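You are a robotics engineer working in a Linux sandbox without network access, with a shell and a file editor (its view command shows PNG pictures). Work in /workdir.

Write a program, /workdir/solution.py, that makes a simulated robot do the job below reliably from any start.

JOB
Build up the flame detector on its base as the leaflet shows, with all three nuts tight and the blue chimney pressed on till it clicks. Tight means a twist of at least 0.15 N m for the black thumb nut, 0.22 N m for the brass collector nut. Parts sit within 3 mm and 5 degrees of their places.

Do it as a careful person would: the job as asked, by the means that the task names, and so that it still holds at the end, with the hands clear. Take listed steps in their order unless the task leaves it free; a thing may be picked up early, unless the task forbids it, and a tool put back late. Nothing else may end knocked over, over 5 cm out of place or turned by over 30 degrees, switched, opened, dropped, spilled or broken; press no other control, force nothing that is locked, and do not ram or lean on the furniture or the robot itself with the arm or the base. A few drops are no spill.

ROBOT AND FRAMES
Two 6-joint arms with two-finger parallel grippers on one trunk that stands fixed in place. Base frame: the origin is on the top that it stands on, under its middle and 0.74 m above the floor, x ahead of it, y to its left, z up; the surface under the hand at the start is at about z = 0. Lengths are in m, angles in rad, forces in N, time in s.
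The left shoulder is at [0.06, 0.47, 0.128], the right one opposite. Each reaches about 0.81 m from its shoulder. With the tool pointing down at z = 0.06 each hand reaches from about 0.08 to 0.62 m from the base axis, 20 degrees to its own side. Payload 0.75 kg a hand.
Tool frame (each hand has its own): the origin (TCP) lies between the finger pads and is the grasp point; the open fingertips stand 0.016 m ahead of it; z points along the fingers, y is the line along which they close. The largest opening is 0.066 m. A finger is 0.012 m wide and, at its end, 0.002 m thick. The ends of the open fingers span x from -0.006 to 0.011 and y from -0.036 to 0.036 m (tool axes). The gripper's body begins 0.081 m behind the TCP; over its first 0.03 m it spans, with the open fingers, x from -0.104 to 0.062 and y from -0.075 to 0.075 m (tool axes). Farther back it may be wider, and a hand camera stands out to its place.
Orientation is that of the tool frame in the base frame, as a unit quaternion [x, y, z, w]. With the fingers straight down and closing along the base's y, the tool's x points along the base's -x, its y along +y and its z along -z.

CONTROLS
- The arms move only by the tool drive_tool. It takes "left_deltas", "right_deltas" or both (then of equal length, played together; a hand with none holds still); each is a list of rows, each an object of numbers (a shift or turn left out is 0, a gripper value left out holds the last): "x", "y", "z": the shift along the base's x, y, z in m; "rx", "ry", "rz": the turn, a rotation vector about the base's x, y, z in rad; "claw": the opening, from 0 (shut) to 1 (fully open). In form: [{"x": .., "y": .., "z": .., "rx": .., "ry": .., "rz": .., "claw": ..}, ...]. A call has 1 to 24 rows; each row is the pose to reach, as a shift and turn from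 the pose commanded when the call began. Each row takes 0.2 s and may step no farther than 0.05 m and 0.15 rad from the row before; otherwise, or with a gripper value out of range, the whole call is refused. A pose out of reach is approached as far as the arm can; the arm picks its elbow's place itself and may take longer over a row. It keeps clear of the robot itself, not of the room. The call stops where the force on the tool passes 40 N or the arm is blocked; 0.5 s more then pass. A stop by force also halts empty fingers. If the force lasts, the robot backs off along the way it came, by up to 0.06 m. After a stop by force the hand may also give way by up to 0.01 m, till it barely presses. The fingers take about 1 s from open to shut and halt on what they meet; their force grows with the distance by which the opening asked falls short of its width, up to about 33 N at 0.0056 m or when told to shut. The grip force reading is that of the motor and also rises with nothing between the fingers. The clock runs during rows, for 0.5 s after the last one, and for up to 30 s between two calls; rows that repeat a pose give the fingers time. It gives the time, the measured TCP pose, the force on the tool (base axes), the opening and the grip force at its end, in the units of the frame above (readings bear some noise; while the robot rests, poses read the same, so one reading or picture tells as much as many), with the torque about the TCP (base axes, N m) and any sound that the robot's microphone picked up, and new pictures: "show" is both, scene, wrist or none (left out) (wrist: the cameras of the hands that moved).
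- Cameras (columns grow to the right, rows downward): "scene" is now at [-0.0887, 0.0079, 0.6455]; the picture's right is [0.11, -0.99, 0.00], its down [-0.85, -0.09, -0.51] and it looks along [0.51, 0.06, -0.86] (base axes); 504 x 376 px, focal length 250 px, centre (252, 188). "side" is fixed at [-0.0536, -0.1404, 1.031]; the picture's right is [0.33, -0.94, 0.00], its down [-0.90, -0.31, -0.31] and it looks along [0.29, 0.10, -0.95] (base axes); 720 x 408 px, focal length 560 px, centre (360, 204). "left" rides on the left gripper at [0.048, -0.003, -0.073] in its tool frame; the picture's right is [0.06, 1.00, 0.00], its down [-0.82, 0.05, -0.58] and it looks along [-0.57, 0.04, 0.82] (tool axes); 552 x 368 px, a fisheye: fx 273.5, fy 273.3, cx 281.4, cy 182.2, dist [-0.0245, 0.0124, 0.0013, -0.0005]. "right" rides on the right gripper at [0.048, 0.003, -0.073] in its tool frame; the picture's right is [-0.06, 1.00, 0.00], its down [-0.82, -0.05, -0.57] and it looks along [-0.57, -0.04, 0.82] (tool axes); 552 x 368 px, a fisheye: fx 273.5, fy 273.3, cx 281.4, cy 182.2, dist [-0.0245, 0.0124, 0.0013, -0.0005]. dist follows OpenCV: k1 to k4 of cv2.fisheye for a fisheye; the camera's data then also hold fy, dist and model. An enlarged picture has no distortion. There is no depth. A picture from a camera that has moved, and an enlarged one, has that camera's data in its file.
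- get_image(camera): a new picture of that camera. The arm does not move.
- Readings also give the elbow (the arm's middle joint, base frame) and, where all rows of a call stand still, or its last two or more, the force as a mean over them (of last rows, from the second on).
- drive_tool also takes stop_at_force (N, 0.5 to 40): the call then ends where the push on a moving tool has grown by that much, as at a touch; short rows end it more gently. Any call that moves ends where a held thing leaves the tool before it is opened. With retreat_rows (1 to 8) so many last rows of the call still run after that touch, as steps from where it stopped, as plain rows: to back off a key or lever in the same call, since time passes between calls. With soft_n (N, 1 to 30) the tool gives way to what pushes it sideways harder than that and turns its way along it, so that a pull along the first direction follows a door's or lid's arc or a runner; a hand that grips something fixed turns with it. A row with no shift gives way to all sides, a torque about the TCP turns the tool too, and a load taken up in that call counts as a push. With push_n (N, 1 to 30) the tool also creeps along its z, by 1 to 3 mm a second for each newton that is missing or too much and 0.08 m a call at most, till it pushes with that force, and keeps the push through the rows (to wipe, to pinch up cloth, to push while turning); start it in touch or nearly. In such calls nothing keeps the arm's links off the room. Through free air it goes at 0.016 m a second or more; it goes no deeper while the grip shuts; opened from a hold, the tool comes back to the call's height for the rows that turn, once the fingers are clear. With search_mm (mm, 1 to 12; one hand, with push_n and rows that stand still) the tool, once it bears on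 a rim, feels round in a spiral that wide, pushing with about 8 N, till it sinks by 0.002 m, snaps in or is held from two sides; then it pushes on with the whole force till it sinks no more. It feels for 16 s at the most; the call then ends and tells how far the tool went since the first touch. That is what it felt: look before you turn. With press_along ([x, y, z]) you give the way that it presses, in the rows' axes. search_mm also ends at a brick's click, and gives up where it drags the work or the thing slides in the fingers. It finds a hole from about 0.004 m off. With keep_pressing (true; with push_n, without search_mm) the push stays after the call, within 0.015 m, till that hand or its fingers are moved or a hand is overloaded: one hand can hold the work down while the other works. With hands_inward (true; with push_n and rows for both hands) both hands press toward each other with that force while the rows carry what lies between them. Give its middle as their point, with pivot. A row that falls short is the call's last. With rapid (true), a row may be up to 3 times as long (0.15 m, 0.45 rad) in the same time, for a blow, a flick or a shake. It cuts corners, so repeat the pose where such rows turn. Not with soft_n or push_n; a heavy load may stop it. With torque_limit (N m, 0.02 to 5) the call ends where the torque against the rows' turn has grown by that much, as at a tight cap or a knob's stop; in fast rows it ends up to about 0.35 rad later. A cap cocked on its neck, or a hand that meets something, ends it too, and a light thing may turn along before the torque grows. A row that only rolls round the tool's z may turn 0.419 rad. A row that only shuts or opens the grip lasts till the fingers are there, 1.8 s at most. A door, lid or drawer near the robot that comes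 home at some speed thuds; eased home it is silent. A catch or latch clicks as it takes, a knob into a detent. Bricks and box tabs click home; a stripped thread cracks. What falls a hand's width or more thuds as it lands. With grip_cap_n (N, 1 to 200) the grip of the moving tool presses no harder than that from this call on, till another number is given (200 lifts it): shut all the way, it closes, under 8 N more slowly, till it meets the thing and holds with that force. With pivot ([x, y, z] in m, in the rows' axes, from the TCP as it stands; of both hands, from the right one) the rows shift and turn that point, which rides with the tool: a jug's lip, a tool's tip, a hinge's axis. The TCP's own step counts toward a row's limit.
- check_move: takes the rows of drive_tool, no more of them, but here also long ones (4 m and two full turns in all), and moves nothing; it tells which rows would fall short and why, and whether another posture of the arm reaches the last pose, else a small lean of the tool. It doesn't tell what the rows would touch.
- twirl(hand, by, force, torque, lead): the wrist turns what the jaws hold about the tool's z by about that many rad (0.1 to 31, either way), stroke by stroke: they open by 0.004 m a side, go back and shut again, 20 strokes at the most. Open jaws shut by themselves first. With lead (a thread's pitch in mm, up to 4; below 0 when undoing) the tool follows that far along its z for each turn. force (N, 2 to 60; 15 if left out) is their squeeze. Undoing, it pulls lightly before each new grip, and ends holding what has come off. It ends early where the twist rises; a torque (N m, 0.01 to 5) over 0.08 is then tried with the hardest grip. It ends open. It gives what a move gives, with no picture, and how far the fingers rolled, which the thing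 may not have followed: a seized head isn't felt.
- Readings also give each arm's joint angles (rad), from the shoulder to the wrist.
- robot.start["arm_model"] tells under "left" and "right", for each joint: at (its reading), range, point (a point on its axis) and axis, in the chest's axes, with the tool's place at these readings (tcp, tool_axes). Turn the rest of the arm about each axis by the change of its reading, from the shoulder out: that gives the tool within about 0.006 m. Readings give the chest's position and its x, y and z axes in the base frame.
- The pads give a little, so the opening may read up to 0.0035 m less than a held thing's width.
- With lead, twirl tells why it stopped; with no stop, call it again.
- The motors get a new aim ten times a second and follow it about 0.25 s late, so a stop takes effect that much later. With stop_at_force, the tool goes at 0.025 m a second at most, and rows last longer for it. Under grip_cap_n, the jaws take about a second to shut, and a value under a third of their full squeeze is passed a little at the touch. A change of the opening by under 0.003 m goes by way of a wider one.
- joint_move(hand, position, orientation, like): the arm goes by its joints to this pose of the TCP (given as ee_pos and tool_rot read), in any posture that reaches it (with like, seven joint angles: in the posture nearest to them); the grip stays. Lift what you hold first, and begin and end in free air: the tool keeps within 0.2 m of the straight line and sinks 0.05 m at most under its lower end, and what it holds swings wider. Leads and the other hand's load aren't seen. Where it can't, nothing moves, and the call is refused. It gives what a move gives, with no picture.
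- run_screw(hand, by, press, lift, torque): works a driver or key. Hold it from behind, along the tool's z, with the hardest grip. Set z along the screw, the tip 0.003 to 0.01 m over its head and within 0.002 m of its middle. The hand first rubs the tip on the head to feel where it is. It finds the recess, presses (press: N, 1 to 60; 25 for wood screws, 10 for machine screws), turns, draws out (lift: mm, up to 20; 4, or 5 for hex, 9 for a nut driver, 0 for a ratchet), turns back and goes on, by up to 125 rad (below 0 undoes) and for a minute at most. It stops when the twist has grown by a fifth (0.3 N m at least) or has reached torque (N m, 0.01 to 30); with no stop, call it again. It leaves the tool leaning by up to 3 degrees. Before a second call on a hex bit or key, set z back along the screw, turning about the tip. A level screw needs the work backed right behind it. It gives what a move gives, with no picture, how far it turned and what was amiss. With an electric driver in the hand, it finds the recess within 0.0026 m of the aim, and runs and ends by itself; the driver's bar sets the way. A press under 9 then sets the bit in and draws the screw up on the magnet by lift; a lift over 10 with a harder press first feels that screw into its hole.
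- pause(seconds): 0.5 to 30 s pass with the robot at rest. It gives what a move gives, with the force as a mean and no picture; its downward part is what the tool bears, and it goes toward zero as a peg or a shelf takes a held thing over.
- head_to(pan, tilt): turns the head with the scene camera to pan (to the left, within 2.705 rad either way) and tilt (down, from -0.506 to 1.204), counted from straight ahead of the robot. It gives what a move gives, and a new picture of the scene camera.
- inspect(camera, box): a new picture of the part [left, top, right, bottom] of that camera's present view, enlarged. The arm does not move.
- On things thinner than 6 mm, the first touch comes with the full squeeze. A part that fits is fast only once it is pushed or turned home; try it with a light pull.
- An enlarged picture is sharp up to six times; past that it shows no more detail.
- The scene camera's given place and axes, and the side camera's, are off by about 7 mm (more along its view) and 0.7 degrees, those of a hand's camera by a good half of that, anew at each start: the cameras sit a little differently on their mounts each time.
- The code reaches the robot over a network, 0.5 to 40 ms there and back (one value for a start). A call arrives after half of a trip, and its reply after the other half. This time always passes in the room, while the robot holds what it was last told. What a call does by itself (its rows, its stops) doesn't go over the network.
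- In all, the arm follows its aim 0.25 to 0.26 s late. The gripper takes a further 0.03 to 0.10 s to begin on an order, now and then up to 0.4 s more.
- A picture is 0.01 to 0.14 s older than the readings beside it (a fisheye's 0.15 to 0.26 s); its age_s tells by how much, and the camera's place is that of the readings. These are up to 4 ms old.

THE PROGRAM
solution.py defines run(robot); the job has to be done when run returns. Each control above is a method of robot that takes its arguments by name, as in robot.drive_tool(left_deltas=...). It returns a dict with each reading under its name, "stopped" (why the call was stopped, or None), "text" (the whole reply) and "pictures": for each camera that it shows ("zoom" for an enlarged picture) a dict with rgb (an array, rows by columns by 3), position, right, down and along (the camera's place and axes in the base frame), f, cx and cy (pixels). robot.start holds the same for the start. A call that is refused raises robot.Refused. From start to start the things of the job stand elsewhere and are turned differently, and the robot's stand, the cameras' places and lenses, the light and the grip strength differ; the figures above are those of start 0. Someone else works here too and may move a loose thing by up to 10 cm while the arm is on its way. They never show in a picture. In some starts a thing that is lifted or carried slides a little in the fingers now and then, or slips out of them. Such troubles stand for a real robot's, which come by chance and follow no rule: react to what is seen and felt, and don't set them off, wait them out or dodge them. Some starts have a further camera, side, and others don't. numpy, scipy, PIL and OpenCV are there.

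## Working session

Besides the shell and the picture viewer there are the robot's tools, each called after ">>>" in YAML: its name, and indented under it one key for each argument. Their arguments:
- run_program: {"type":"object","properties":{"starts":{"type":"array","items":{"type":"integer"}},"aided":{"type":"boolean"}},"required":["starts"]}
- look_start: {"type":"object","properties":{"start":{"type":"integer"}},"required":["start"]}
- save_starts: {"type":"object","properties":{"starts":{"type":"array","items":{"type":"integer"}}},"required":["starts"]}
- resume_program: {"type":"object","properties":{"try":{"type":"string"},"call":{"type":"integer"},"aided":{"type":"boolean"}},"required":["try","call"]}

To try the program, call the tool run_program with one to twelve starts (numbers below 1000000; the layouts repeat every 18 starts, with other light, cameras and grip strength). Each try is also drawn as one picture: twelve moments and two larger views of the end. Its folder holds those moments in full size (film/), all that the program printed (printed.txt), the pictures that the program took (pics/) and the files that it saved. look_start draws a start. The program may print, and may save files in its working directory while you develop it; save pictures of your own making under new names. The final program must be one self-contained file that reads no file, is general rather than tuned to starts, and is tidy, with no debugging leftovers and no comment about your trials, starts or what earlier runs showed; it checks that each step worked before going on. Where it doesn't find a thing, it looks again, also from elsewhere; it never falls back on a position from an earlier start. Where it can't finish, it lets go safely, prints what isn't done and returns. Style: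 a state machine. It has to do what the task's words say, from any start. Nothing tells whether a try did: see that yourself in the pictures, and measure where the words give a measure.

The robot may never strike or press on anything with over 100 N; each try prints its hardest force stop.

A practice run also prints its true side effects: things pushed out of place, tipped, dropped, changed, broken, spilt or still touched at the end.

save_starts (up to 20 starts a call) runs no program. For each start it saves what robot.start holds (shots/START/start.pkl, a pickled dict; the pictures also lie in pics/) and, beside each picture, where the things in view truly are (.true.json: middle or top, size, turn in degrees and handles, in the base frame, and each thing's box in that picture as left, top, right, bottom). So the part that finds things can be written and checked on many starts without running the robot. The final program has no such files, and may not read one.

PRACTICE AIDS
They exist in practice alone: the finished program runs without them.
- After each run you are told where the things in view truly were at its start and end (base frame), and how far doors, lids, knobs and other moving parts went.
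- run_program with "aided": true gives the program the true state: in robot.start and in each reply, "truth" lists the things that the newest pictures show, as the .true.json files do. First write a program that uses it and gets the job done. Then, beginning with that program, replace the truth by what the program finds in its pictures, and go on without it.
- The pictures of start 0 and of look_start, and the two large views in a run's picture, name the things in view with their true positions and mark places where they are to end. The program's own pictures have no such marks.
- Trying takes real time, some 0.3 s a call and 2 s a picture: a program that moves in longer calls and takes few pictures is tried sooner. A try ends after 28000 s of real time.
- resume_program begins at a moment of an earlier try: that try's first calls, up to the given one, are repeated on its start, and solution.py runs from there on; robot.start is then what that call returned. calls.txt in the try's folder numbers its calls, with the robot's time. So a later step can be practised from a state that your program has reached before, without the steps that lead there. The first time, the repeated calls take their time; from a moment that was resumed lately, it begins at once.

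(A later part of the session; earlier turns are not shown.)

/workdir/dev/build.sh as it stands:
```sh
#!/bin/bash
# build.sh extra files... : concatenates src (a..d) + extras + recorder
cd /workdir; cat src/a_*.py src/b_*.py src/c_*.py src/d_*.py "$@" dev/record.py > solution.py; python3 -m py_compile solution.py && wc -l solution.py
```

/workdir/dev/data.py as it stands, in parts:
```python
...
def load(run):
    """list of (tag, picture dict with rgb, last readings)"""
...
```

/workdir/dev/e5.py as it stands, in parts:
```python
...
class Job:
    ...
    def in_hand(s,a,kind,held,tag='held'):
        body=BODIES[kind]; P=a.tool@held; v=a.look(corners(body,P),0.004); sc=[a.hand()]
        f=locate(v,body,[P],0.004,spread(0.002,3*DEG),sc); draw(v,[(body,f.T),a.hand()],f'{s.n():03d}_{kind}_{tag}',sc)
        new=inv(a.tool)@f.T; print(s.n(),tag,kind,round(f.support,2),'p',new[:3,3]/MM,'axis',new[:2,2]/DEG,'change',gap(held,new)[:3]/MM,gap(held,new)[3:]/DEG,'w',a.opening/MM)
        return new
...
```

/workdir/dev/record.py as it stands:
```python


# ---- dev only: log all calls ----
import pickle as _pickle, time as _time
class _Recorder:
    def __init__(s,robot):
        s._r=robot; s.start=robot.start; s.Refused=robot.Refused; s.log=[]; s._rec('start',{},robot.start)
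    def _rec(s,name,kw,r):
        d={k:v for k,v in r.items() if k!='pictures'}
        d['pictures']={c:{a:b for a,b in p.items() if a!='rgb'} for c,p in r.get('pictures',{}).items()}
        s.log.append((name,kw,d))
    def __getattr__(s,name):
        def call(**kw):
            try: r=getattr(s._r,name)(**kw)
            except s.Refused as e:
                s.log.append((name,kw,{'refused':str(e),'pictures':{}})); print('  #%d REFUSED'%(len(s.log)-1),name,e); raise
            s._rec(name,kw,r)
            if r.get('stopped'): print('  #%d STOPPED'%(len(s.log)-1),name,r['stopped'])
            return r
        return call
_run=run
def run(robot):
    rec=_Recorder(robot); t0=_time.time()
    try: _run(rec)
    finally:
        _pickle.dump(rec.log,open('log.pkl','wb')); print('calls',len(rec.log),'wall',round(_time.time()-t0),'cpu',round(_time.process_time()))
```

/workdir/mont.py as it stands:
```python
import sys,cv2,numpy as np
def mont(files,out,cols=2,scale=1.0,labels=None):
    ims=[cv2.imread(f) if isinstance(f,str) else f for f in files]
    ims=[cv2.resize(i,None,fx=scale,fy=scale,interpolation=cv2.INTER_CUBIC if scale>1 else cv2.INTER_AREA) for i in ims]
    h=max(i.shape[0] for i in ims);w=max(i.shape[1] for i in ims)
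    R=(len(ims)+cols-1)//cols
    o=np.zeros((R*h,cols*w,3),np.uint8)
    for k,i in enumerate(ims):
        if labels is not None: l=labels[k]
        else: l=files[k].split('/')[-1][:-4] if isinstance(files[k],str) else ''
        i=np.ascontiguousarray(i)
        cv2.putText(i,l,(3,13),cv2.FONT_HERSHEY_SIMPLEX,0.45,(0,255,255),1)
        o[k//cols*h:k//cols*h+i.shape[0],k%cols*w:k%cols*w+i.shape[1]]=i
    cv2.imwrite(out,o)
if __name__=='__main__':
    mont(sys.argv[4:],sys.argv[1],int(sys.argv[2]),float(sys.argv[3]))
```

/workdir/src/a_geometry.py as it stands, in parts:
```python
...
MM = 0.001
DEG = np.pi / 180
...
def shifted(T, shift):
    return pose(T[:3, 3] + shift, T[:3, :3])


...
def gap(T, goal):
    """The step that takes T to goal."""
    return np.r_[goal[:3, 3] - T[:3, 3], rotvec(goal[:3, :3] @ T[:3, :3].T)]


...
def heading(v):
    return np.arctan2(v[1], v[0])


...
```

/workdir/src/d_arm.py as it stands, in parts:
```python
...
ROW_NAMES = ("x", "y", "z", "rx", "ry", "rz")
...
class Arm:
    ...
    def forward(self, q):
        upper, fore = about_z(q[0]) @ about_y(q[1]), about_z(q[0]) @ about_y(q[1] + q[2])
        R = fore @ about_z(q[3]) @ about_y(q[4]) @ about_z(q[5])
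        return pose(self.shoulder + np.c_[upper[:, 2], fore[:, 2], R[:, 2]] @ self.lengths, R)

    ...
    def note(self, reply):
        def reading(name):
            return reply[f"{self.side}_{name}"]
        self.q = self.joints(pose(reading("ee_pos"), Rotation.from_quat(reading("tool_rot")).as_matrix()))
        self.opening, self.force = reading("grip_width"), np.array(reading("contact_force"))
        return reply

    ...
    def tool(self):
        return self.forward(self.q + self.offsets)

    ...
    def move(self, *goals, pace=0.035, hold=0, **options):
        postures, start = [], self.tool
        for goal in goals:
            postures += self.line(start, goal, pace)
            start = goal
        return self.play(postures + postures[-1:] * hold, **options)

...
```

>>> run_program:
  starts: [14,9]
  aided: true

```text
start 14: the program ran to its end; ended at 227 s after 123 calls; force stops 2, the hardest at 45 N; side effects: fid thumb1 is still touched; picture: runs/007_start14/film.png
truly, at the start (base frame, m): flame jet middle [0.176, 0.256, 0.02], turned -46.0 degrees; red gasket middle [0.224, 0.348, 0.019], turned -90.0 degrees; detector housing middle [0.334, 0.217, 0.036], turned 175.0 degrees; white insulator middle [0.366, -0.078, 0.006], turned 118.0 degrees; collector tube middle [0.087, -0.151, 0.033], turned 117.0 degrees; white insulator middle [0.149, -0.059, 0.006], turned -162.0 degrees; black thumb nut middle [0.366, 0.122, 0.007], turned 91.0 degrees; black thumb nut middle [0.185, 0.135, 0.007], turned 96.0 degrees; brass collector nut middle [0.147, -0.223, 0.017], turned 156.0 degrees; blue chimney middle [0.229, -0.043, 0.011], turned -4.0 degrees; housing board middle [0.26, 0.31, 0.013], turned -90.0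 degrees; detector base middle [0.255, 0.06, 0.03], turned -90.0 degrees; teal t-shirt middle [0.558, 0.241, 0.054]; white laundry tub middle [0.56, 0.23, 0.038], turned -90.0 degrees; collector board middle [0.26, -0.19, 0.016], turned -90.0 degrees; detector leaflet middle [0.539, -0.176, 0.133], turned -80.0 degrees
truly, at the end (base frame, m): flame jet middle [0.251, 0.056, 0.052], turned -33.0 degrees; red gasket middle [0.153, 0.348, 0.001], turned -93.0 degrees; detector housing middle [0.25, 0.055, 0.07], turned -85.0 degrees; white insulator middle [0.366, -0.078, 0.006], turned 118.0 degrees; collector tube middle [0.087, -0.151, 0.033], turned 117.0 degrees; white insulator middle [0.149, -0.059, 0.006], turned -162.0 degrees; black thumb nut middle [0.366, 0.122, 0.007], turned 91.0 degrees; black thumb nut middle [0.254, 0.105, 0.065], turned 45.0 degrees; brass collector nut middle [0.147, -0.223, 0.017], turned 156.0 degrees; blue chimney middle [0.229, -0.043, 0.011], turned -4.0 degrees; detector base middle [0.251, 0.056, 0.03], turned -85.0 degrees; housing board middle [0.26, 0.31, 0.013], turned -90.0 degrees; collector board middle [0.26, -0.19, 0.016], turned -90.0 degrees; white laundry tub middle [0.56, 0.23, 0.038], turned -90.0 degrees; teal t-shirt middle [0.558, 0.241, 0.054]; detector leaflet middle [0.539, -0.176, 0.133], turned -80.0 degrees
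eft_ee_pos: [0.259, 0.1065, 0.0785]
left_tool_rot: [0.914, 0.405, -0.026, 0.015]
left_contact_force: [0.7, -0.1, 2.1]
left_mean force: [0.08, -0.31, 3.32]
left_ft_torque: [0.11, 0.03, 0.0]
left_grip_width: 0.0329
left_grip_force: 0.1
left_joint angles: [1.044, 0.265, 0.0, 1.731, 0.059, 1.121, -1.29]
left_elbow: [0.1301, 0.3515, 0.4024]
right_ee_pos: [0.2489, -0.4529, 0.222]
right_tool_rot: [0.003, 1.0, 0.007, 0.005]
right_contact_force: [0.0, 0.3, 0.2]
right_mean force: [-0.06, -0.07, 0.03]
right_ft_torque: [-0.01, 0.0, 0.0]
right_grip_width: 0.0661
right_grip_force: 0.1
right_joint angles: [0.075, -0.572, 0.0, 2.112, 0.014, 1.592, 0.082]
right_elbow: [-0.0525, -0.4768, 0.4135]
chest position: [-0.0, -0.0001, 0.1279]
chest axes: [[1.0, 0.0, 0.0], [0.0, 1.0, 0.0], [0.0, 0.0, 1.0]]
head pan, tilt: [0.291, 1.147]
stops so far: 2, the hardest at 45 N
fingers rolled: 1.501
strokes: 2 [-1.29  0.32 -2.73] [ -0.09  -0.64 -86.19]
119 tw thumb 0.49 p [ 0.    0.15 19.75] axis [-0.66  1.02] change [ 0.02  0.15 -2.52] [0.6  0.59 0.  ] w 32.9
  #120 STOPPED twirl the grip shut on nothing
120 twirl 224.3 ht_contact_force: [0.8, 0.5, -0.3]
right_mean force: [-0.03, 0.01, 0.07]
right_ft_torque: [0.0, 0.0, 0.0]
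right_grip_width: 0.0661
right_grip_force: 0.0
right_joint angles: [0.075, -0.572, 0.0, 2.112, 0.014, 1.592, 0.082]
right_elbow: [-0.0525, -0.4768, 0.4135]
chest position: [-0.0, -0.0001, 0.1279]
chest axes: [[1.0, 0.0, 0.0], [0.0, 1.0, 0.0], [0.0, 0.0, 1.0]]
head pan, tilt: [0.291, 1.147]
stops so far: 2, the hardest at 45 N
fingers rolled: 1.047
strokes: 1
stopped: the grip shut on nothing [6.6  2.88 1.8 ] [  0.75  -0.5  -26.67]
121 tw thumb 0.18 p [-2.15  1.62 19.97] axis [0.5  1.51] change [-2.13  1.62 -2.29] [ 1.09 -0.57 -0.  ] w 0.0
  #122 STOPPED twirl the jaws are shut, and hold nothing
122 twirl 226.5 e: [0.0, -0.6, -0.6]
right_mean force: [0.01, 0.1, -0.05]
right_ft_torque: [-0.02, -0.02, -0.03]
right_grip_width: 0.0661
right_grip_force: 0.0
right_joint angles: [0.075, -0.572, 0.0, 2.112, 0.014, 1.592, 0.082]
right_elbow: [-0.0525, -0.4768, 0.4135]
chest position: [-0.0, -0.0001, 0.1279]
chest axes: [[1.0, 0.0, 0.0], [0.0, 1.0, 0.0], [0.0, 0.0, 1.0]]
head pan, tilt: [0.291, 1.147]
stops so far: 2, the hardest at 45 N
fingers rolled: 0.0
strokes: 0
stopped: the jaws are shut, and hold nothing [-0.   0.1 -0.1] [ 0.  0. -0.]
123 tw thumb 0.18 p [-1.94  1.27 19.83] axis [-0.18  1.91] change [-1.92  1.26 -2.44] [ 1.49  0.11 -0.  ] w 0.0
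calls 124 wall 348 cpu 9

start 9: the program ran to its end; ended at 245 s after 121 calls; force stops 2, the hardest at 43 N; side effects: none; picture: runs/007_start9/film.png
truly, at the start (base frame, m): flame jet middle [0.193, 0.207, 0.03], turned 47.0 degrees; red gasket middle [0.174, 0.298, 0.019], turned -90.0 degrees; detector housing middle [0.287, 0.33, 0.036], turned 103.0 degrees; white insulator middle [0.298, -0.257, 0.011], turned 161.0 degrees; collector tube middle [0.313, 0.004, 0.033], turned 103.0 degrees; white insulator middle [0.034, -0.227, 0.006], turned 157.0 degrees; black thumb nut middle [0.312, 0.104, 0.007], turned 170.0 degrees; black thumb nut middle [0.081, -0.051, 0.007], turned 105.0 degrees; brass collector nut middle [0.288, -0.309, 0.027], turned -168.0 degrees; blue chimney middle [0.328, -0.092, 0.014], turned 145.0 degrees; teal t-shirt middle [0.508, 0.191, 0.054]; detector base middle [0.205, 0.01, 0.03], turned -90.0 degrees; white laundry tub middle [0.51, 0.18, 0.038], turned -90.0 degrees; detector leaflet middle [0.512, -0.18, 0.133], turned -90.0 degrees; housing board middle [0.21, 0.26, 0.013], turned -90.0 degrees; collector board middle [0.21, -0.24, 0.016], turned -90.0 degrees
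truly, at the end (base frame, m): flame jet middle [0.206, 0.008, 0.052], turned 16.0 degrees; red gasket middle [0.206, 0.007, 0.045], turned -91.0 degrees; detector housing middle [0.205, 0.007, 0.072], turned -91.0 degrees; white insulator middle [0.298, -0.257, 0.011], turned 161.0 degrees; collector tube middle [0.313, 0.004, 0.033], turned 103.0 degrees; white insulator middle [0.034, -0.227, 0.006], turned 157.0 degrees; black thumb nut middle [0.216, 0.056, 0.064], turned 6.0 degrees; black thumb nut middle [0.081, -0.051, 0.007], turned 105.0 degrees; brass collector nut middle [0.288, -0.309, 0.027], turned -168.0 degrees; blue chimney middle [0.328, -0.092, 0.014], turned 145.0 degrees; detector base middle [0.207, 0.008, 0.03], turned -91.0 degrees; housing board middle [0.21, 0.26, 0.013], turned -90.0 degrees; white laundry tub middle [0.51, 0.18, 0.038], turned -90.0 degrees; teal t-shirt middle [0.508, 0.191, 0.054]; collector board middle [0.21, -0.24, 0.016], turned -90.0 degrees; detector leaflet middle [0.512, -0.18, 0.133], turned -90.0 degrees
int 115
116 twirl 198.2 t: 198.2
left_ee_pos: [0.2138, 0.0557, 0.0713]
left_tool_rot: [0.923, 0.383, 0.025, 0.008]
left_contact_force: [-0.1, 0.3, 1.5]
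left_mean force: [-0.22, 0.02, 3.0]
left_ft_torque: [0.12, 0.07, 0.02]
left_grip_width: 0.0329
left_grip_force: 0.0
left_joint angles: [1.239, 0.365, 0.0, 1.604, -0.056, 1.162, -1.096]
left_elbow: [0.1121, 0.3137, 0.3882]
right_ee_pos: [0.2499, -0.4524, 0.2219]
right_tool_rot: [0.004, 1.0, 0.008, 0.002]
right_contact_force: [-0.9, 0.1, 0.9]
right_mean force: [0.0, -0.04, -0.02]
right_ft_torque: [-0.01, -0.01, 0.0]
right_grip_width: 0.0663
right_grip_force: 0.0
right_joint angles: [0.077, -0.565, 0.0, 2.108, 0.016, 1.593, 0.082]
right_elbow: [-0.048, -0.4772, 0.4133]
chest position: [0.0001, -0.0001, 0.1281]
chest axes: [[1.0, 0.0, 0.0], [0.0, 1.0, 0.0], [0.0, 0.0, 1.0]]
head pan, tilt: [0.044, 1.201]
stops so far: 2, the hardest at 43 N
fingers rolled: 1.501
strokes: 2 [-2.08  2.11 -5.75] [  0.51  -1.32 -85.41]
117 tw thumb 0.51 p [-0.78  1.76 14.76] axis [-0.85  0.25] change [-1.1   1.66 -5.67] [ 0.81  0.89 -0.01] w 32.9
118 twirl 205.8 .004, 1.0, 0.008, 0.002]
right_contact_force: [0.7, -0.4, 0.1]
right_mean force: [-0.2, 0.12, -0.08]
right_ft_torque: [0.03, -0.02, -0.05]
right_grip_width: 0.0663
right_grip_force: 0.2
right_joint angles: [0.077, -0.565, 0.0, 2.108, 0.016, 1.593, 0.082]
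right_elbow: [-0.048, -0.4772, 0.4133]
chest position: [0.0001, -0.0001, 0.1281]
chest axes: [[1.0, 0.0, 0.0], [0.0, 1.0, 0.0], [0.0, 0.0, 1.0]]
head pan, tilt: [0.044, 1.201]
stops so far: 2, the hardest at 43 N
fingers rolled: 1.501
strokes: 2 [ 5.6   2.44 -0.51] [  0.89  -1.04 -85.32]
119 tw thumb 0.24 p [-3.41  5.19 15.87] axis [ 5.2  -0.76] change [-3.72  5.09 -4.56] [-0.2  -5.17  0.05] w 31.9
  #120 STOPPED twirl the grip shut on nothing
120 twirl 244.9 contact_force: [0.4, -0.3, 0.1]
right_mean force: [0.04, -0.03, -0.05]
right_ft_torque: [0.0, -0.01, 0.01]
right_grip_width: 0.0663
right_grip_force: 0.0
right_joint angles: [0.077, -0.565, 0.0, 2.108, 0.016, 1.593, 0.082]
right_elbow: [-0.048, -0.4772, 0.4133]
chest position: [0.0001, -0.0001, 0.1281]
chest axes: [[1.0, 0.0, 0.0], [0.0, 1.0, 0.0], [0.0, 0.0, 1.0]]
head pan, tilt: [0.044, 1.201]
stops so far: 2, the hardest at 43 N
fingers rolled: 0.0
strokes: 0
stopped: the grip shut on nothing [12.73  8.3   3.06] [-0.94  0.77 62.62]
121 tw thumb 0.2 p [-0.55  5.84 21.22] axis [-0.89 -2.62] change [-0.86  5.75  0.79] [-2.06  0.92  0.  ] w 0.0
calls 122 wall 409 cpu 9
```

```bash
cd /workdir; for s in 14 9; do grep -v -E '^(left_|right_|chest|head|stops so|t:)' runs/007_start$s/printed.txt | cut -c1-190 | head -90; done
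```

```text
fingers 0.848514176348221 [0.11 1.3  1.69]
6 base left 0.69 [-6.07 -3.91  7.27] [-1.69  2.56  0.66]
offsets [-0.99  0.75  0.4   3.72 -0.62 -1.76] rms 0.48402853148416275
8 base left 0.79 [ 1.7   1.16 -2.21] [-0.13 -0.28  0.14]
offsets [-1.03  0.77  0.12  3.53 -0.24 -1.63] rms 0.4634740405641802
10 base left 0.67 [ 0.23  0.27 -0.66] [-0.3   0.35 -0.01]
offsets [-1.16  0.8   0.03  3.71 -0.14 -1.81] rms 0.439273853689102
13 base left 0.76 [-0.08  1.73 -0.44] [ 0.7  -0.29 -0.1 ]
offsets [-1.06  0.75  0.11  3.53 -0.29 -1.69] rms 0.4451510912669875
15 jet 0.56 [ 1.37 -0.68 -7.32] [ 0.45 -0.2  43.38]
17 jet 0.54 [-1.14 -0.17  0.71] [0.03 0.   0.11]
  at grasp [ 0.   -0.39  0.11] [0.13 0.19 0.32]
  shut 9.0 [ 0.11 -0.59  0.51]
23 held jet 0.54 p [ 2.28 -0.06 35.93] axis [-0.44  0.53] change [ 0.43 -0.02 -1.55] [ 0.51 -0.23 -0.16] w 9.0
25 base left 0.8 [ 0.12  0.36 -0.9 ] [-0.18 -0.24 -0.01]
27 held jet 0.5 p [ 2.39 -0.1  35.72] axis [-0.44  0.58] change [ 0.12 -0.03 -0.21] [0.05 0.   0.01] w 9.0
28 base left 0.81 [-0.16  0.4  -0.73] [-0.31 -0.24 -0.06]
  aligned [-1.02  0.96 -1.52] [ 0.19  0.13 -0.14]
32   lowered 47 [-0.4  -0.44  0.66] [ 0.04  0.08 -0.23] [ 0.3 -0.5  1.5] 9.0
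33   lowered 43 [-0.42  0.62 -1.5 ] [0.28 0.04 0.31] [-0.8  0.8  3.9] 9.0
34   lowered 36 [-0.07  0.81  0.08] [-0.01 -0.04  0.02] [ 1.5 -2.1  2.3] 9.0
35   lowered 30 [ 0.17  0.96 -1.03] [0.22 0.06 0.08] [ 1.1 -3.2  2.3] 9.0
36 in jet 0.37 p [ 2.35 -0.08 35.84] axis [-0.48  0.56] change [-0.04  0.02  0.11] [-0.02  0.04  0.36] w 9.0
40 base left 0.81 [-0.34  0.39 -0.33] [-0.29 -0.02  0.01]
41 CHECK jet 0.5 [ 0.74 -1.94 -3.87] [ 0.28  0.09 -5.42]
offsets [-1.06  0.86 -0.12  3.51 -0.05 -1.68] rms 0.3878966256712244
44 gasket 0.89 [ 0.68  2.36 -1.32] [ 0.34  0.37 -0.23]
46 gasket 0.88 [ 0.14 -0.54 -0.35] [-0.09  0.03  0.  ]
  at grasp [-0.01 -0.52 -0.36] [ 0.07 -0.05  0.13]
  shut 44.9 [ 0.02 -1.12  0.34]
51 held gasket 0.78 p [ 0.69  0.08 13.05] axis [-0.3  -0.38] change [-0.21  0.05  0.39] [-0.32  0.23  0.02] w 44.9
  #52 STOPPED drive_tool stopped in row 5 (left hand): the held thing left the tool; the commanded pose is now the measured one
53 base left 0.74 [ 3.26  7.16 -4.39] [ 0.59 -0.04  0.35]
55 held gasket 0.6 p [-2.07  4.01 10.73] axis [-0.38  9.27] change [-2.75  3.93 -2.31] [9.69 0.08 0.04] w 0.0
56 base left 0.55 [ 1.16  7.68 -5.95] [0.59 0.05 0.01]
  #58 STOPPED drive_tool stopped in row 7 (left hand): the force on the tool passed its limit at 45 N (the readings are from after the stop); the commanded pose is now the measured one
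  aligned [  0.02   2.56 -11.31] [0.92 0.57 0.27]
59   lowered 55 [ -0.28   3.23 -15.88] [1.58 0.7  0.19] [-4.1  9.  20.5] 0.0
  #60 STOPPED drive_tool stopped in row 9 (left hand): the force on the tool passed its limit at 42 N (the readings are from after the stop); the commanded pose is now the measured one
60   lowered 51 [ -0.39   3.18 -20.28] [1.58 0.7  0.19] [-1.1  2.6  3.9] 0.0
61   lowered 45 [ -0.61   4.26 -26.15] [2.11 1.34 0.19] [-6.8 12.2 34.8] 0.0
62 in gasket 0.52 p [ 1.15 -0.9  17.43] axis [-2.  14.7] change [ 3.22 -4.91  6.69] [5.56 1.64 0.06] w 0.0
66 base left 0.41 [-0.68  9.49 -0.18] [1.38 0.42 0.51]
67 CHECK gasket 0.94 [-2.4   5.7  -2.68] [ 0.   -0.01 -0.66]
offsets [-1.07  0.9  -0.35  3.31  0.05 -1.57] rms 0.747526737920584
70 housing 0.72 [ 0.9  -1.5  -2.08] [ 0.06  0.07 -0.36]
72 housing 0.71 [-0.46 -0.36 -0.14] [-0.21  0.23 -0.1 ]
  at grasp [ 0.54 -0.92  0.05] [-0.23  0.09  0.15]
  shut 28.7 [-0.04 -1.52  0.65]
77 held housing 0.68 p [ 0.    0.09 51.27] axis [ 0.46 -0.03] change [-0.28 -0.08 -0.09] [-0.08 -0.22 -0.08] w 28.7
80 base left 0.63 [ 0.41 -1.51  0.17] [-0.29 -0.4   0.07]
82 held housing 0.66 p [-0.14 -0.07 51.81] axis [0.21 0.3 ] change [-0.14 -0.16  0.54] [ 0.37  0.27 -8.78] w 28.5
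83 base left 0.71 [ 0.07 -1.31  0.09] [-0.34 -0.33  0.01]
  aligned [ 0.45  1.44 -0.24] [0.43 0.06 0.02]
87   lowered 55 [-0.28 -0.67  0.57] [ 0.17 -0.16  0.07] [ 1.  -0.3  0.2] 28.5
88   lowered 51 [-0.25 -0.38 -0.58] [-0.15  0.    0.09] [ 0.  -0.2  1.8] 28.5
89   lowered 46 [-0.38 -0.13 -3.27] [-0.15 -0.01  0.11] [-0.9  2.9  9.6] 28.5
90   lowered 42 [-0.15  0.61  0.74] [-0.25 -0.    0.06] [0.5 0.3 9.8] 28.5
91 in housing 0.6 p [-0.41 -0.18 51.88] axis [-0.81 -0.02] change [-0.28 -0.11  0.07] [-0.32  1.02 -0.39] w 28.5
95 base left 0.74 [ 0.23 -1.34 -0.21] [-0.5  -0.23  0.04]
96 CHECK housing 0.69 [ 0.9  -0.91 -0.72] [ 0.04 -0.71  0.26]
offsets [-1.03  0.96 -0.44  3.27  0.19 -1.51] rms 0.675618110790105
98 thumb 0.55 [-0.54 -2.29 -4.4 ] [-0.5  -0.16  0.18]
100 thumb 0.47 [-0.31  0.44  0.8 ] [ 0.33  0.11 -0.  ]
  at grasp [-0.66 -0.16 -2.43] [-0.08  0.1   0.16]
  shut 20.5 [-0.4  -0.15 -0.43]
105 held thumb 0.51 p [-0.05 -0.01 22.34] axis [-0.05  0.45] change [-0.01  0.49 -0.09] [0.27 0.17 0.  ] w 20.5
107 base left 0.67 [-0.15 -1.63  0.91] [-0.55  0.29 -0.06]
109 held thumb 0.53 p [-0.02  0.   22.26] axis [-0.07  0.42] change [ 0.03  0.01 -0.08] [-0.03  0.02  0.  ] w 20.5
110 base left 0.72 [-0.32 -1.81  0.42] [-0.6   0.36 -0.03]
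  aligned [-0.91 -0.14 -0.43] [-0.19 -0.17  0.  ]
114   lowered 56 [-0.86 -0.38 -0.03] [-0.13 -0.07 -0.11] [ 1.3 -0.2  1.4] 20.5
115   lowered 54 [-0.05 -0.07 -0.06] [-0.17  0.07  0.06] [-1.   0.3  7.5] 20.5
116   lowered 52 [-0.06 -0.08 -1.97] [-0.12  0.18 -0.08] [-0.1  1.4 12.5] 20.5
117 in thumb 0.52 p [-0.07  0.09 22.39] axis [-0.16 -0.02] change [-0.05  0.09  0.13] [-0.44  0.09  0.  ] w 20.5
checkpoint 117
118 twirl 196.6 t: 196.6
fingers rolled: 1.501
strokes: 2 [-1.29  0.32 -2.73] [ -0.09  -0.64 -86.19]
119 tw thumb 0.49 p [ 0.    0.15 19.75] axis [-0.66  1.02] change [ 0.02  0.15 -2.52] [0.6  0.59 0.  ] w 32.9
  #120 STOPPED twirl the grip shut on nothing
120 twirl 224.3 ht_contact_force: [0.8, 0.5, -0.3]
fingers rolled: 1.047
strokes: 1
stopped: the grip shut on nothing [6.6  2.88 1.8 ] [  0.75  -0.5  -26.67]
121 tw thumb 0.18 p [-2.15  1.62 19.97] axis [0.5  1.51] change [-2.13  1.62 -2.29] [ 1.09 -0.57 -0.  ] w 0.0
  #122 STOPPED twirl the jaws are shut, and hold nothing
122 twirl 226.5 e: [0.0, -0.6, -0.6]
fingers rolled: 0.0
strokes: 0
fingers 0.8840688714093906 [-0.3   2.13  8.61]
6 base left 0.71 [ 4.45 -3.57  3.14] [ 0.92 -2.84 -2.19]
offsets [ 1.08 -0.56  1.29 -2.97 -0.64 -0.06] rms 0.36050183784944434
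8 base left 0.73 [0.78 0.31 1.63] [ 0.47 -0.09  0.06]
offsets [ 1.12 -0.64  1.61 -3.15 -1.05  0.09] rms 0.36340563334135234
10 base left 0.68 [0.03 0.26 0.5 ] [ 0.11 -0.09 -0.09]
offsets [ 1.14 -0.63  1.64 -3.19 -1.11  0.1 ] rms 0.3215230780456598
13 base left 0.64 [ 0.2  -0.94 -0.1 ] [-0.32  0.63  0.12]
offsets [ 1.02 -0.65  1.65 -2.99 -1.08 -0.05] rms 0.36952327219595393
15 jet 0.39 [  0.33  -1.37 -14.79] [ 0.95 -0.06 18.44]
17 jet 0.35 [0.16 1.02 3.69] [ 0.45  0.4  -1.5 ]
  at grasp [-0.81 -1.49 -0.69] [0.2  0.37 0.19]
  shut 9.0 [-0.48 -2.39  0.3 ]
22 held jet 0.25 p [ 4.55  1.92 33.34] axis [-3.33 -1.22] change [ 2.86  3.69 -4.34] [-0.71  1.94  0.2 ] w 9.0
24 base left 0.71 [0.33 0.01 0.88] [ 0.48 -0.19  0.11]
26 held jet 0.5 p [ 3.82 -1.01 31.91] axis [-0.19  2.78] change [-0.74 -2.93 -1.43] [ 4.   -3.14 -0.32] w 9.0
27 base left 0.69 [-0.05 -0.26  0.51] [ 0.12 -0.22 -0.07]
  aligned [ 0.24  0.03 -0.58] [ 0.22 -0.02  0.51]
29   lowered 47 [-1.81 -1.54 -0.29] [-0.02  0.03 -0.18] [-1.1 -0.1  1.8] 9.0
30   lowered 43 [-0.94  0.05 -3.29] [ 0.04  0.12 -0.34] [-1.9  5.4  8.7] 8.9
31   lowered 36 [-0.05  3.94 -1.29] [ 0.75  0.18 -0.08] [ 0.5 -2.3  6. ] 8.7
32   lowered 30 [ 0.28  2.77 -3.52] [0.75 0.19 0.04] [ 0.3 -5.9 12.7] 8.7
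33 in jet 0.23 p [ 4.58 -2.22 31.14] axis [-3.41  4.11] change [ 0.76 -1.21 -0.77] [1.41 3.08 2.43] w 8.7
37 base left 0.74 [-0.06 -0.56  0.72] [ 0.12 -0.13 -0.06]
38 CHECK jet 0.47 [ 1.06 -1.52 -3.44] [-0.21 -0.46 35.99]
offsets [ 1.09 -0.71  1.8  -3.11 -1.23  0.06] rms 0.33332654929035105
41 gasket 0.86 [-2.04  1.65 -5.48] [ 0.07 -0.64 -0.14]
43 gasket 0.85 [-0.95  0.12  0.49] [-0.01  0.04 -0.11]
  at grasp [-1.03  0.72 -1.65] [ 0.1  -0.05  0.11]
  shut 44.699999999999996 [-1.44  0.43 -0.6 ]
48 held gasket 0.8 p [ 2.3   0.05 13.24] axis [ 0.02 -0.41] change [-0.15  1.47 -0.34] [-0.22 -0.13 -0.07] w 44.699999999999996
50 base left 0.84 [  1.04   2.77 -14.45] [ 1.14 -0.09 -0.34]
52 held gasket 0.77 p [ 2.5   0.09 12.53] axis [-0.12 -1.49] change [ 0.21  0.04 -0.72] [-1.09  0.14 -0.29] w 44.699999999999996
53 base left 0.13 [  1.34   1.32 -15.36] [ 0.5  -0.55 -0.4 ]
  #54 STOPPED drive_tool stopped in row 8 (left hand): the force on the tool passed its limit at 40 N (the readings are from after the stop); the commanded pose is now the measured one
  aligned [ 1.75  0.78 -0.53] [-0.27  0.02 -0.08]
55   lowered 55 [ 1.65  1.41 -5.67] [ 0.3  -0.05 -0.27] [ 0.   0.7 10.8] 42.099999999999994
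56   lowered 51 [ 1.65  1.82 -9.67] [ 0.7   0.04 -0.29] [-2.8  6.1 18.4] 42.099999999999994
  #57 STOPPED drive_tool stopped in row 9 (left hand): the force on the tool passed its limit at 43 N (the readings are from after the stop); the commanded pose is now the measured one
57   lowered 45 [  1.79   1.71 -15.75] [ 1.09  0.29 -0.39] [-0.4  0.8  2.3] 42.099999999999994
58 in gasket 0.52 p [0.71 1.46 7.87] axis [ -0.04 -13.17] change [-1.79  1.38 -4.66] [-11.79  -0.05   0.22] w 42.099999999999994
62 base left 0.4 [-0.6   0.78 -8.  ] [0.07 1.31 0.05]
63 CHECK gasket 0.71 [-0.7  -2.81  7.77] [ 0.19 -3.66  0.02]
offsets [ 1.09 -0.93  1.78 -3.16 -1.13  0.04] rms 1.0101435838464699
66 housing 0.71 [-4.8   0.4  -3.56] [-0.38 -0.45  0.49]
68 housing 0.69 [-1.11  0.07  0.15] [ 0.16  0.04 -0.14]
  at grasp [-0.53 -1.1  -0.54] [-0.09  0.09 -0.02]
  shut 29.2 [-0.82 -1.53 -0.03]
74 held housing 0.58 p [-0.66 -0.42 53.01] axis [-1.01  0.78] change [-0.79 -0.88  0.98] [0.74 1.24 0.79] w 29.2
78 base left 0.8 [-0.11 -0.28  1.43] [-0.02 -0.03  0.02]
80 held housing 0.61 p [-0.33 -0.07 52.53] axis [-0.94  0.56] change [ 0.33  0.35 -0.47] [-0.22 -0.06 -0.35] w 29.2
81 base left 0.82 [-0.5  -0.18  1.46] [ 0.1   0.06 -0.01]
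  aligned [0.14 0.07 0.11] [-0.1   0.14  0.13]
85   lowered 55 [ 0.14 -0.49 -0.5 ] [0.   0.18 0.19] [-0.3 -0.5 -0.3] 29.2
86   lowered 51 [ 0.43 -0.42 -0.13] [-0.22  0.11  0.16] [-0.6 -0.7  0.8] 29.2
87   lowered 46 [ 0.   -0.07  0.1 ] [ 0.07 -0.03 -0.01] [ 0.  -1.   1.4] 29.2
88   lowered 42 [-0.51  0.01 -1.81] [ 0.17  0.01 -0.17] [0.2 0.2 2.6] 29.2
89 in housing 0.57 p [-0.69 -0.22 52.67] axis [-0.53  0.73] change [-0.36 -0.15  0.14] [ 0.18 -0.42  0.37] w 29.2
93 base left 0.75 [-0.62 -0.46  1.31] [0.23 0.12 0.07]
94 CHECK housing 0.65 [ 0.76 -0.12  1.79] [-0.05 -0.47  0.16]
offsets [ 1.11 -0.94  1.88 -3.16 -1.24  0.06] rms 0.8873053077960636
97 thumb 0.57 [-0.87  0.08 -4.79] [-0.2  -0.76  0.15]
99 thumb 0.52 [-0.81 -0.14  1.05] [ 0.13 -0.07  0.15]
  at grasp [-0.67  0.17  0.04] [-0.07  0.03  0.15]
  shut 20.2 [-0.48  0.03  1.04]
104 held thumb 0.55 p [ 0.33  0.12 20.4 ] axis [-0.01 -0.63] change [ 0.21  0.29 -0.56] [-0.09  0.48 -0.  ] w 20.2
106 base left 0.7 [0.21 0.1  0.19] [-0.25 -0.81  0.04]
108 held thumb 0.53 p [ 0.31  0.1  20.43] axis [ 0.04 -0.56] change [-0.02 -0.02  0.03] [ 0.07 -0.04  0.  ] w 20.2
109 base left 0.71 [-0.35 -0.04  0.12] [-0.38 -0.66 -0.07]
  aligned [-0.1   0.4  -1.59] [-0.26 -0.17 -0.08]
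112   lowered 56 [-0.51  0.27  1.34] [-0.11 -0.08  0.11] [ 0.  -2.6  5. ] 20.2
113   lowered 54 [-0.49  0.24 -0.64] [-0.07  0.02  0.11] [ 0.4 -1.   7.3] 20.2
114   lowered 52 [-0.38  0.19 -2.62] [0.12 0.19 0.21] [ 0.4 -2.5 11.1] 20.2
115 in thumb 0.5 p [ 0.33  0.13 20.53] axis [-0.61 -0.68] change [0.02 0.03 0.1 ] [-0.12  0.65 -0.01] w 20.2
checkpoint 115
116 twirl 198.2 t: 198.2
fingers rolled: 1.501
strokes: 2 [-2.08  2.11 -5.75] [  0.51  -1.32 -85.41]
117 tw thumb 0.51 p [-0.78  1.76 14.76] axis [-0.85  0.25] change [-1.1   1.66 -5.67] [ 0.81  0.89 -0.01] w 32.9
118 twirl 205.8 .004, 1.0, 0.008, 0.002]
fingers rolled: 1.501
strokes: 2 [ 5.6   2.44 -0.51] [  0.89  -1.04 -85.32]
119 tw thumb 0.24 p [-3.41  5.19 15.87] axis [ 5.2  -0.76] change [-3.72  5.09 -4.56] [-0.2  -5.17  0.05] w 31.9
  #120 STOPPED twirl the grip shut on nothing
120 twirl 244.9 contact_force: [0.4, -0.3, 0.1]
fingers rolled: 0.0
strokes: 0
stopped: the grip shut on nothing [12.73  8.3   3.06] [-0.94  0.77 62.62]
121 tw thumb 0.2 p [-0.55  5.84 21.22] axis [-0.89 -2.62] change [-0.86  5.75  0.79] [-2.06  0.92  0.  ] w 0.0
calls 122 wall 409 cpu 9
```

View /workdir/runs/007_start9/film.png

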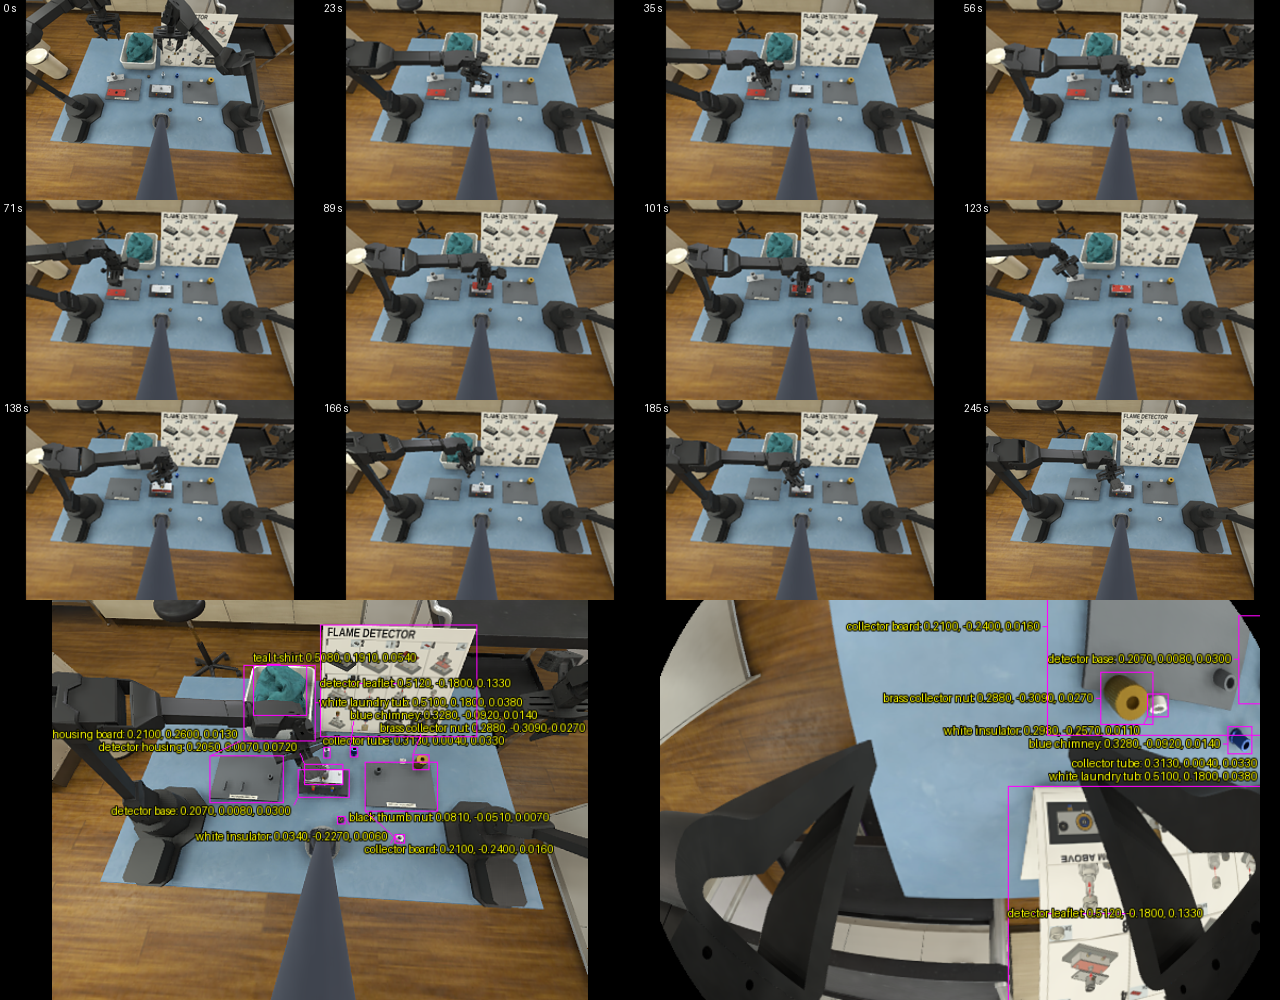

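```bash
cd /workdir; ls runs/007_start14/*.jpg | xargs -n1 basename | tr '\n' ' '; A=runs/007_start14; B=runs/007_start9; python3 mont.py /tmp/a.png 5 0.58 $A/017_jet.jpg $A/027_jet_held.jpg $A/028_base.jpg $A/041_jet_check.jpg $A/051_gasket_held.jpg $B/017_jet.jpg $B/026_jet_held.jpg $B/050_base.jpg $B/053_base.jpg $B/081_base.jpg $A/100_thumb.jpg $A/109_thumb_held.jpg $A/110_base.jpg $A/117_thumb_in.jpg $A/119_thumb_tw.jpg
```

```text
006_base.jpg 008_base.jpg 010_base.jpg 013_base.jpg 015_jet.jpg 017_jet.jpg 023_jet_held.jpg 025_base.jpg 027_jet_held.jpg 028_base.jpg 036_jet_in.jpg 040_base.jpg 041_jet_check.jpg 044_gasket.jpg 046_gasket.jpg 051_gasket_held.jpg 053_base.jpg 055_gasket_held.jpg 056_base.jpg 062_gasket_in.jpg 066_base.jpg 067_gasket_check.jpg 070_housing.jpg 072_housing.jpg 077_housing_held.jpg 080_base.jpg 082_housing_held.jpg 083_base.jpg 091_housing_in.jpg 095_base.jpg 096_housing_check.jpg 098_thumb.jpg 100_thumb.jpg 105_thumb_held.jpg 107_base.jpg 109_thumb_held.jpg 110_base.jpg 117_thumb_in.jpg 119_thumb_tw.jpg 121_thumb_tw.jpg 123_thumb_tw.jpg 
```

View /tmp/a.png

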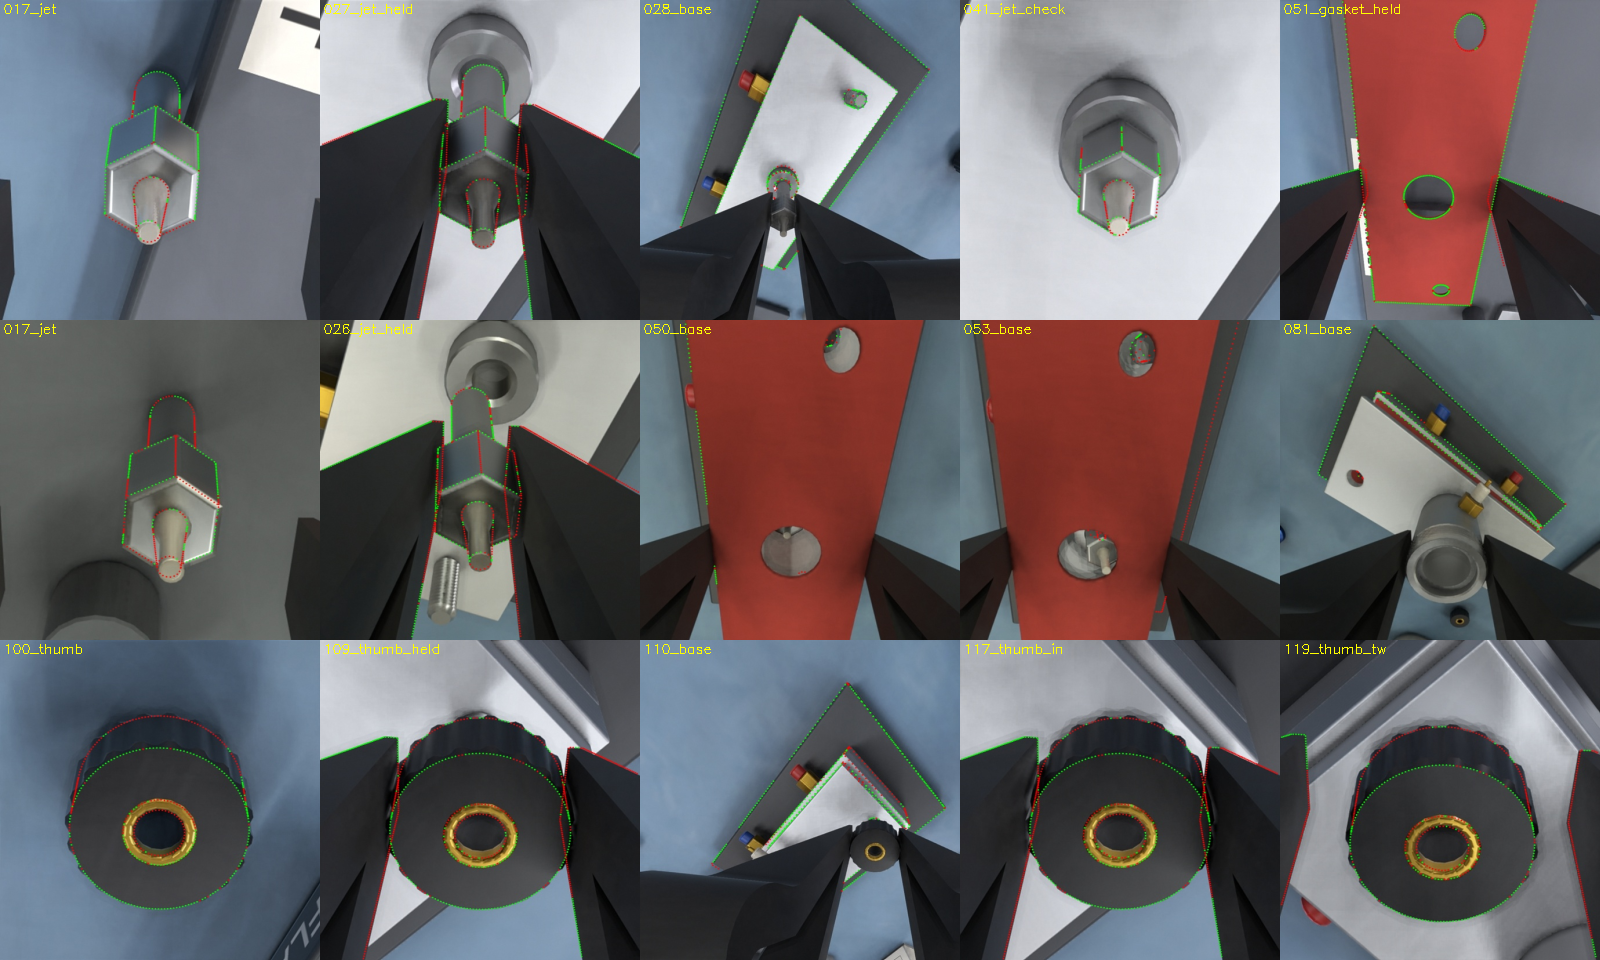

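```bash
cd /workdir; python3 - <<'E'
import pickle,numpy as np
log=pickle.load(open('runs/007_start14/log.pkl','rb'))
for i in (49,50,52):
    n,kw,r=log[i]; print(i,n,r['t'],r['left_ee_pos'],r['left_grip_width'],r['left_grip_force'],r['left_contact_force'],[l for l in r['text'].split('\n') if not l.startswith(('left_','right_','chest','head'))])
print(np.round([[x[k] for k in('x','y','z','rx','ry','rz')] for x in log[52][1]['left_deltas'][:8]],3))
for i in (21,75,103,118,120):
    n,kw,r=log[i]; print(i,n,r['t'],r['left_grip_width'],r['left_grip_force'],[l for l in r['text'].split('\n') if not l.startswith(('left_','right_','chest','head'))])
print([k for k in log[118][2]])
E
ls runs/007_start14/film; sed -n '116,121p' runs/007_start14/calls.txt
```

```text
49 drive_tool 87.0 [0.2224, 0.3442, 0.0318] 0.0449 32.5 [-0.5, 0.0, 8.5] ['t: 87.0', "left joints allow a turn about the tool's z of: [2.094, -4.014]"]
50 drive_tool 88.5 [0.2193, 0.3452, 0.0661] 0.0449 32.9 [0.4, -0.2, -3.6] ['t: 88.5', "left joints allow a turn about the tool's z of: [2.094, -4.014]"]
52 drive_tool 90.0 [0.2187, 0.3425, 0.1376] 0.0 25.9 [1.0, -1.0, 1.2] ['t: 90.0', "left joints allow a turn about the tool's z of: [2.094, -4.014]", 'stopped in row 5 (left hand): the held thing left the tool; the commanded pose is now the measured one']
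[[-0.001 -0.     0.029 -0.003  0.002 -0.007]
 [-0.001 -0.001  0.058 -0.006  0.003 -0.013]
 [-0.002 -0.001  0.087 -0.007  0.004 -0.02 ]
 [ 0.    -0.021  0.087 -0.006  0.006 -0.019]
 [ 0.002 -0.041  0.087 -0.005  0.008 -0.019]
 [ 0.005 -0.061  0.087 -0.004  0.009 -0.019]
 [ 0.007 -0.082  0.088 -0.004  0.01  -0.019]
 [ 0.009 -0.102  0.088 -0.004  0.01  -0.019]]
21 drive_tool 45.9 0.009 33.3 ['t: 45.9', "left joints allow a turn about the tool's z of: [2.618, -3.316]"]
75 drive_tool 127.4 0.0287 33.3 ['t: 127.4', "left joints allow a turn about the tool's z of: [1.92, -4.014]", 'stops so far: 2, the hardest at 45 N']
103 drive_tool 169.6 0.0205 32.7 ['t: 169.6', "left joints allow a turn about the tool's z of: [2.967, -2.967]", 'stops so far: 2, the hardest at 45 N']
118 twirl 196.6 0.0329 0.1 ['t: 196.6', 'stops so far: 2, the hardest at 45 N', 'fingers rolled: 1.501', 'strokes: 2']
120 twirl 224.3 0.0 9.6 ['t: 224.3', 'stops so far: 2, the hardest at 45 N', 'fingers rolled: 1.047', 'strokes: 1', 'stopped: the grip shut on nothing']
['stopped', 'text', 't', 'left_ee_pos', 'left_tool_rot', 'left_contact_force', 'left_mean force', 'left_ft_torque', 'left_grip_width', 'left_grip_force', 'left_joint angles', 'left_elbow', 'right_ee_pos', 'right_tool_rot', 'right_contact_force', 'right_mean force', 'right_ft_torque', 'right_grip_width', 'right_grip_force', 'right_joint angles', 'right_elbow', 'chest position', 'chest axes', 'head pan, tilt', 'stops so far', 'fingers rolled', 'strokes', 'truth', 'pictures']
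00_0s.png
01_15s.png
02_35s.png
03_46s.png
04_66s.png
05_80s.png
06_100s.png
07_117s.png
08_142s.png
09_162s.png
10_197s.png
11_227s.png
116 189.6 s drive_tool
117 189.6 s inspect
118 196.6 s twirl
119 196.6 s inspect
120 224.3 s twirl
121 224.3 s inspect
```

```bash
cd /workdir
cat > dev/resume.py <<'E'

import pickle
class _Resumed:
    """robot whose start is the original one (for arm model and lens)"""
    def __init__(s,robot,folder):
        s._r=robot; st=pickle.load(open(f'/workdir/runs/{folder}/log.pkl','rb'))[0][2]
        for c,p in st['pictures'].items(): p['rgb']=np.zeros((368,552,3) if c in('left','right') else (376,504,3),np.uint8)
        s.start=st
    def __getattr__(s,n): return getattr(s._r,n)
E
sed '/^def run(robot)/,$d' dev/e5.py > dev/e5lib.py
cat > dev/e6.py <<'E'
def tr(r,name,near):
    T=[t for t in r['truth'] if t['name']==name]
    if not T: return None
    t=min(T,key=lambda t:np.linalg.norm(np.array(t['centre'])-near)); return [round(1e3*v) for v in t['centre']],t['yaw'],t['tilt']
def stroke(a,span,lead,cap,first=False,**kw):
    z=a.forward(a.q)[:3,2]; n=int(np.ceil(span/0.41)); rows=[]
    def row(roll,claw,dz=0.0): return dict(zip(ROW_NAMES,np.r_[z*dz,z*roll].tolist()),claw=claw)
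    op=(22+7)/66
    if first: rows=[row(span*k/n,0) for k in range(1,n+1)]
    else: rows=[row(0,op)]+[row(-span*k/n,op) for k in range(1,n+1)]+[row(-span,op,lead),row(-span,0,lead)]+[row(-span*(1-k/n),0,lead) for k in range(1,n+1)]
    return a.note(a.robot.drive_tool(left_deltas=rows,grip_cap_n=cap,**kw))
def run(robot):
    print({k:type(v).__name__ for k,v in robot.start.items()})
    F='007_start14'; robot=_Resumed(robot,F); j=Job(robot); S=pickle.load(open(f'/workdir/runs/{F}/state.pkl','rb'))
    j.placed=S['placed']; a=j.arms['left']; a.offsets,a.mount=S['arms']['left']; held=S['held']
    r=a.note(robot.pause(seconds=0.5)); T0=a.tool
    def say(k,r): print(k,r['t'],'nut',tr(r,'black thumb nut',a.tool[:3,3]),'base',tr(r,'detector base',0),'d',gap(T0,a.tool)[:3]/MM,'yaw',round(heading(-a.tool[:3,0])/DEG,1),'F',a.force,'M',r['left_ft_torque'],'w',round(a.opening/MM,1),r['left_grip_force'],r.get('sound',''),[l for l in r['text'].split('\n') if 'sound' in l or 'hear' in l])
    say('-',r)
    a.move(shifted(a.tool,Z*0.002)); r=stroke(a,91*DEG,0,10,True); say(0,r)
    z0=a.tool[2,3]
    for k in range(1,44):
        r=stroke(a,78*DEG,0.22*MM if k<32 else 0,10); say(k,r)
        if k%8==0: j.in_hand(a,'thumb',held,'tw')
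E
dev/build.sh dev/resume.py dev/e5lib.py dev/e6.py
```

```text
802 solution.py
```

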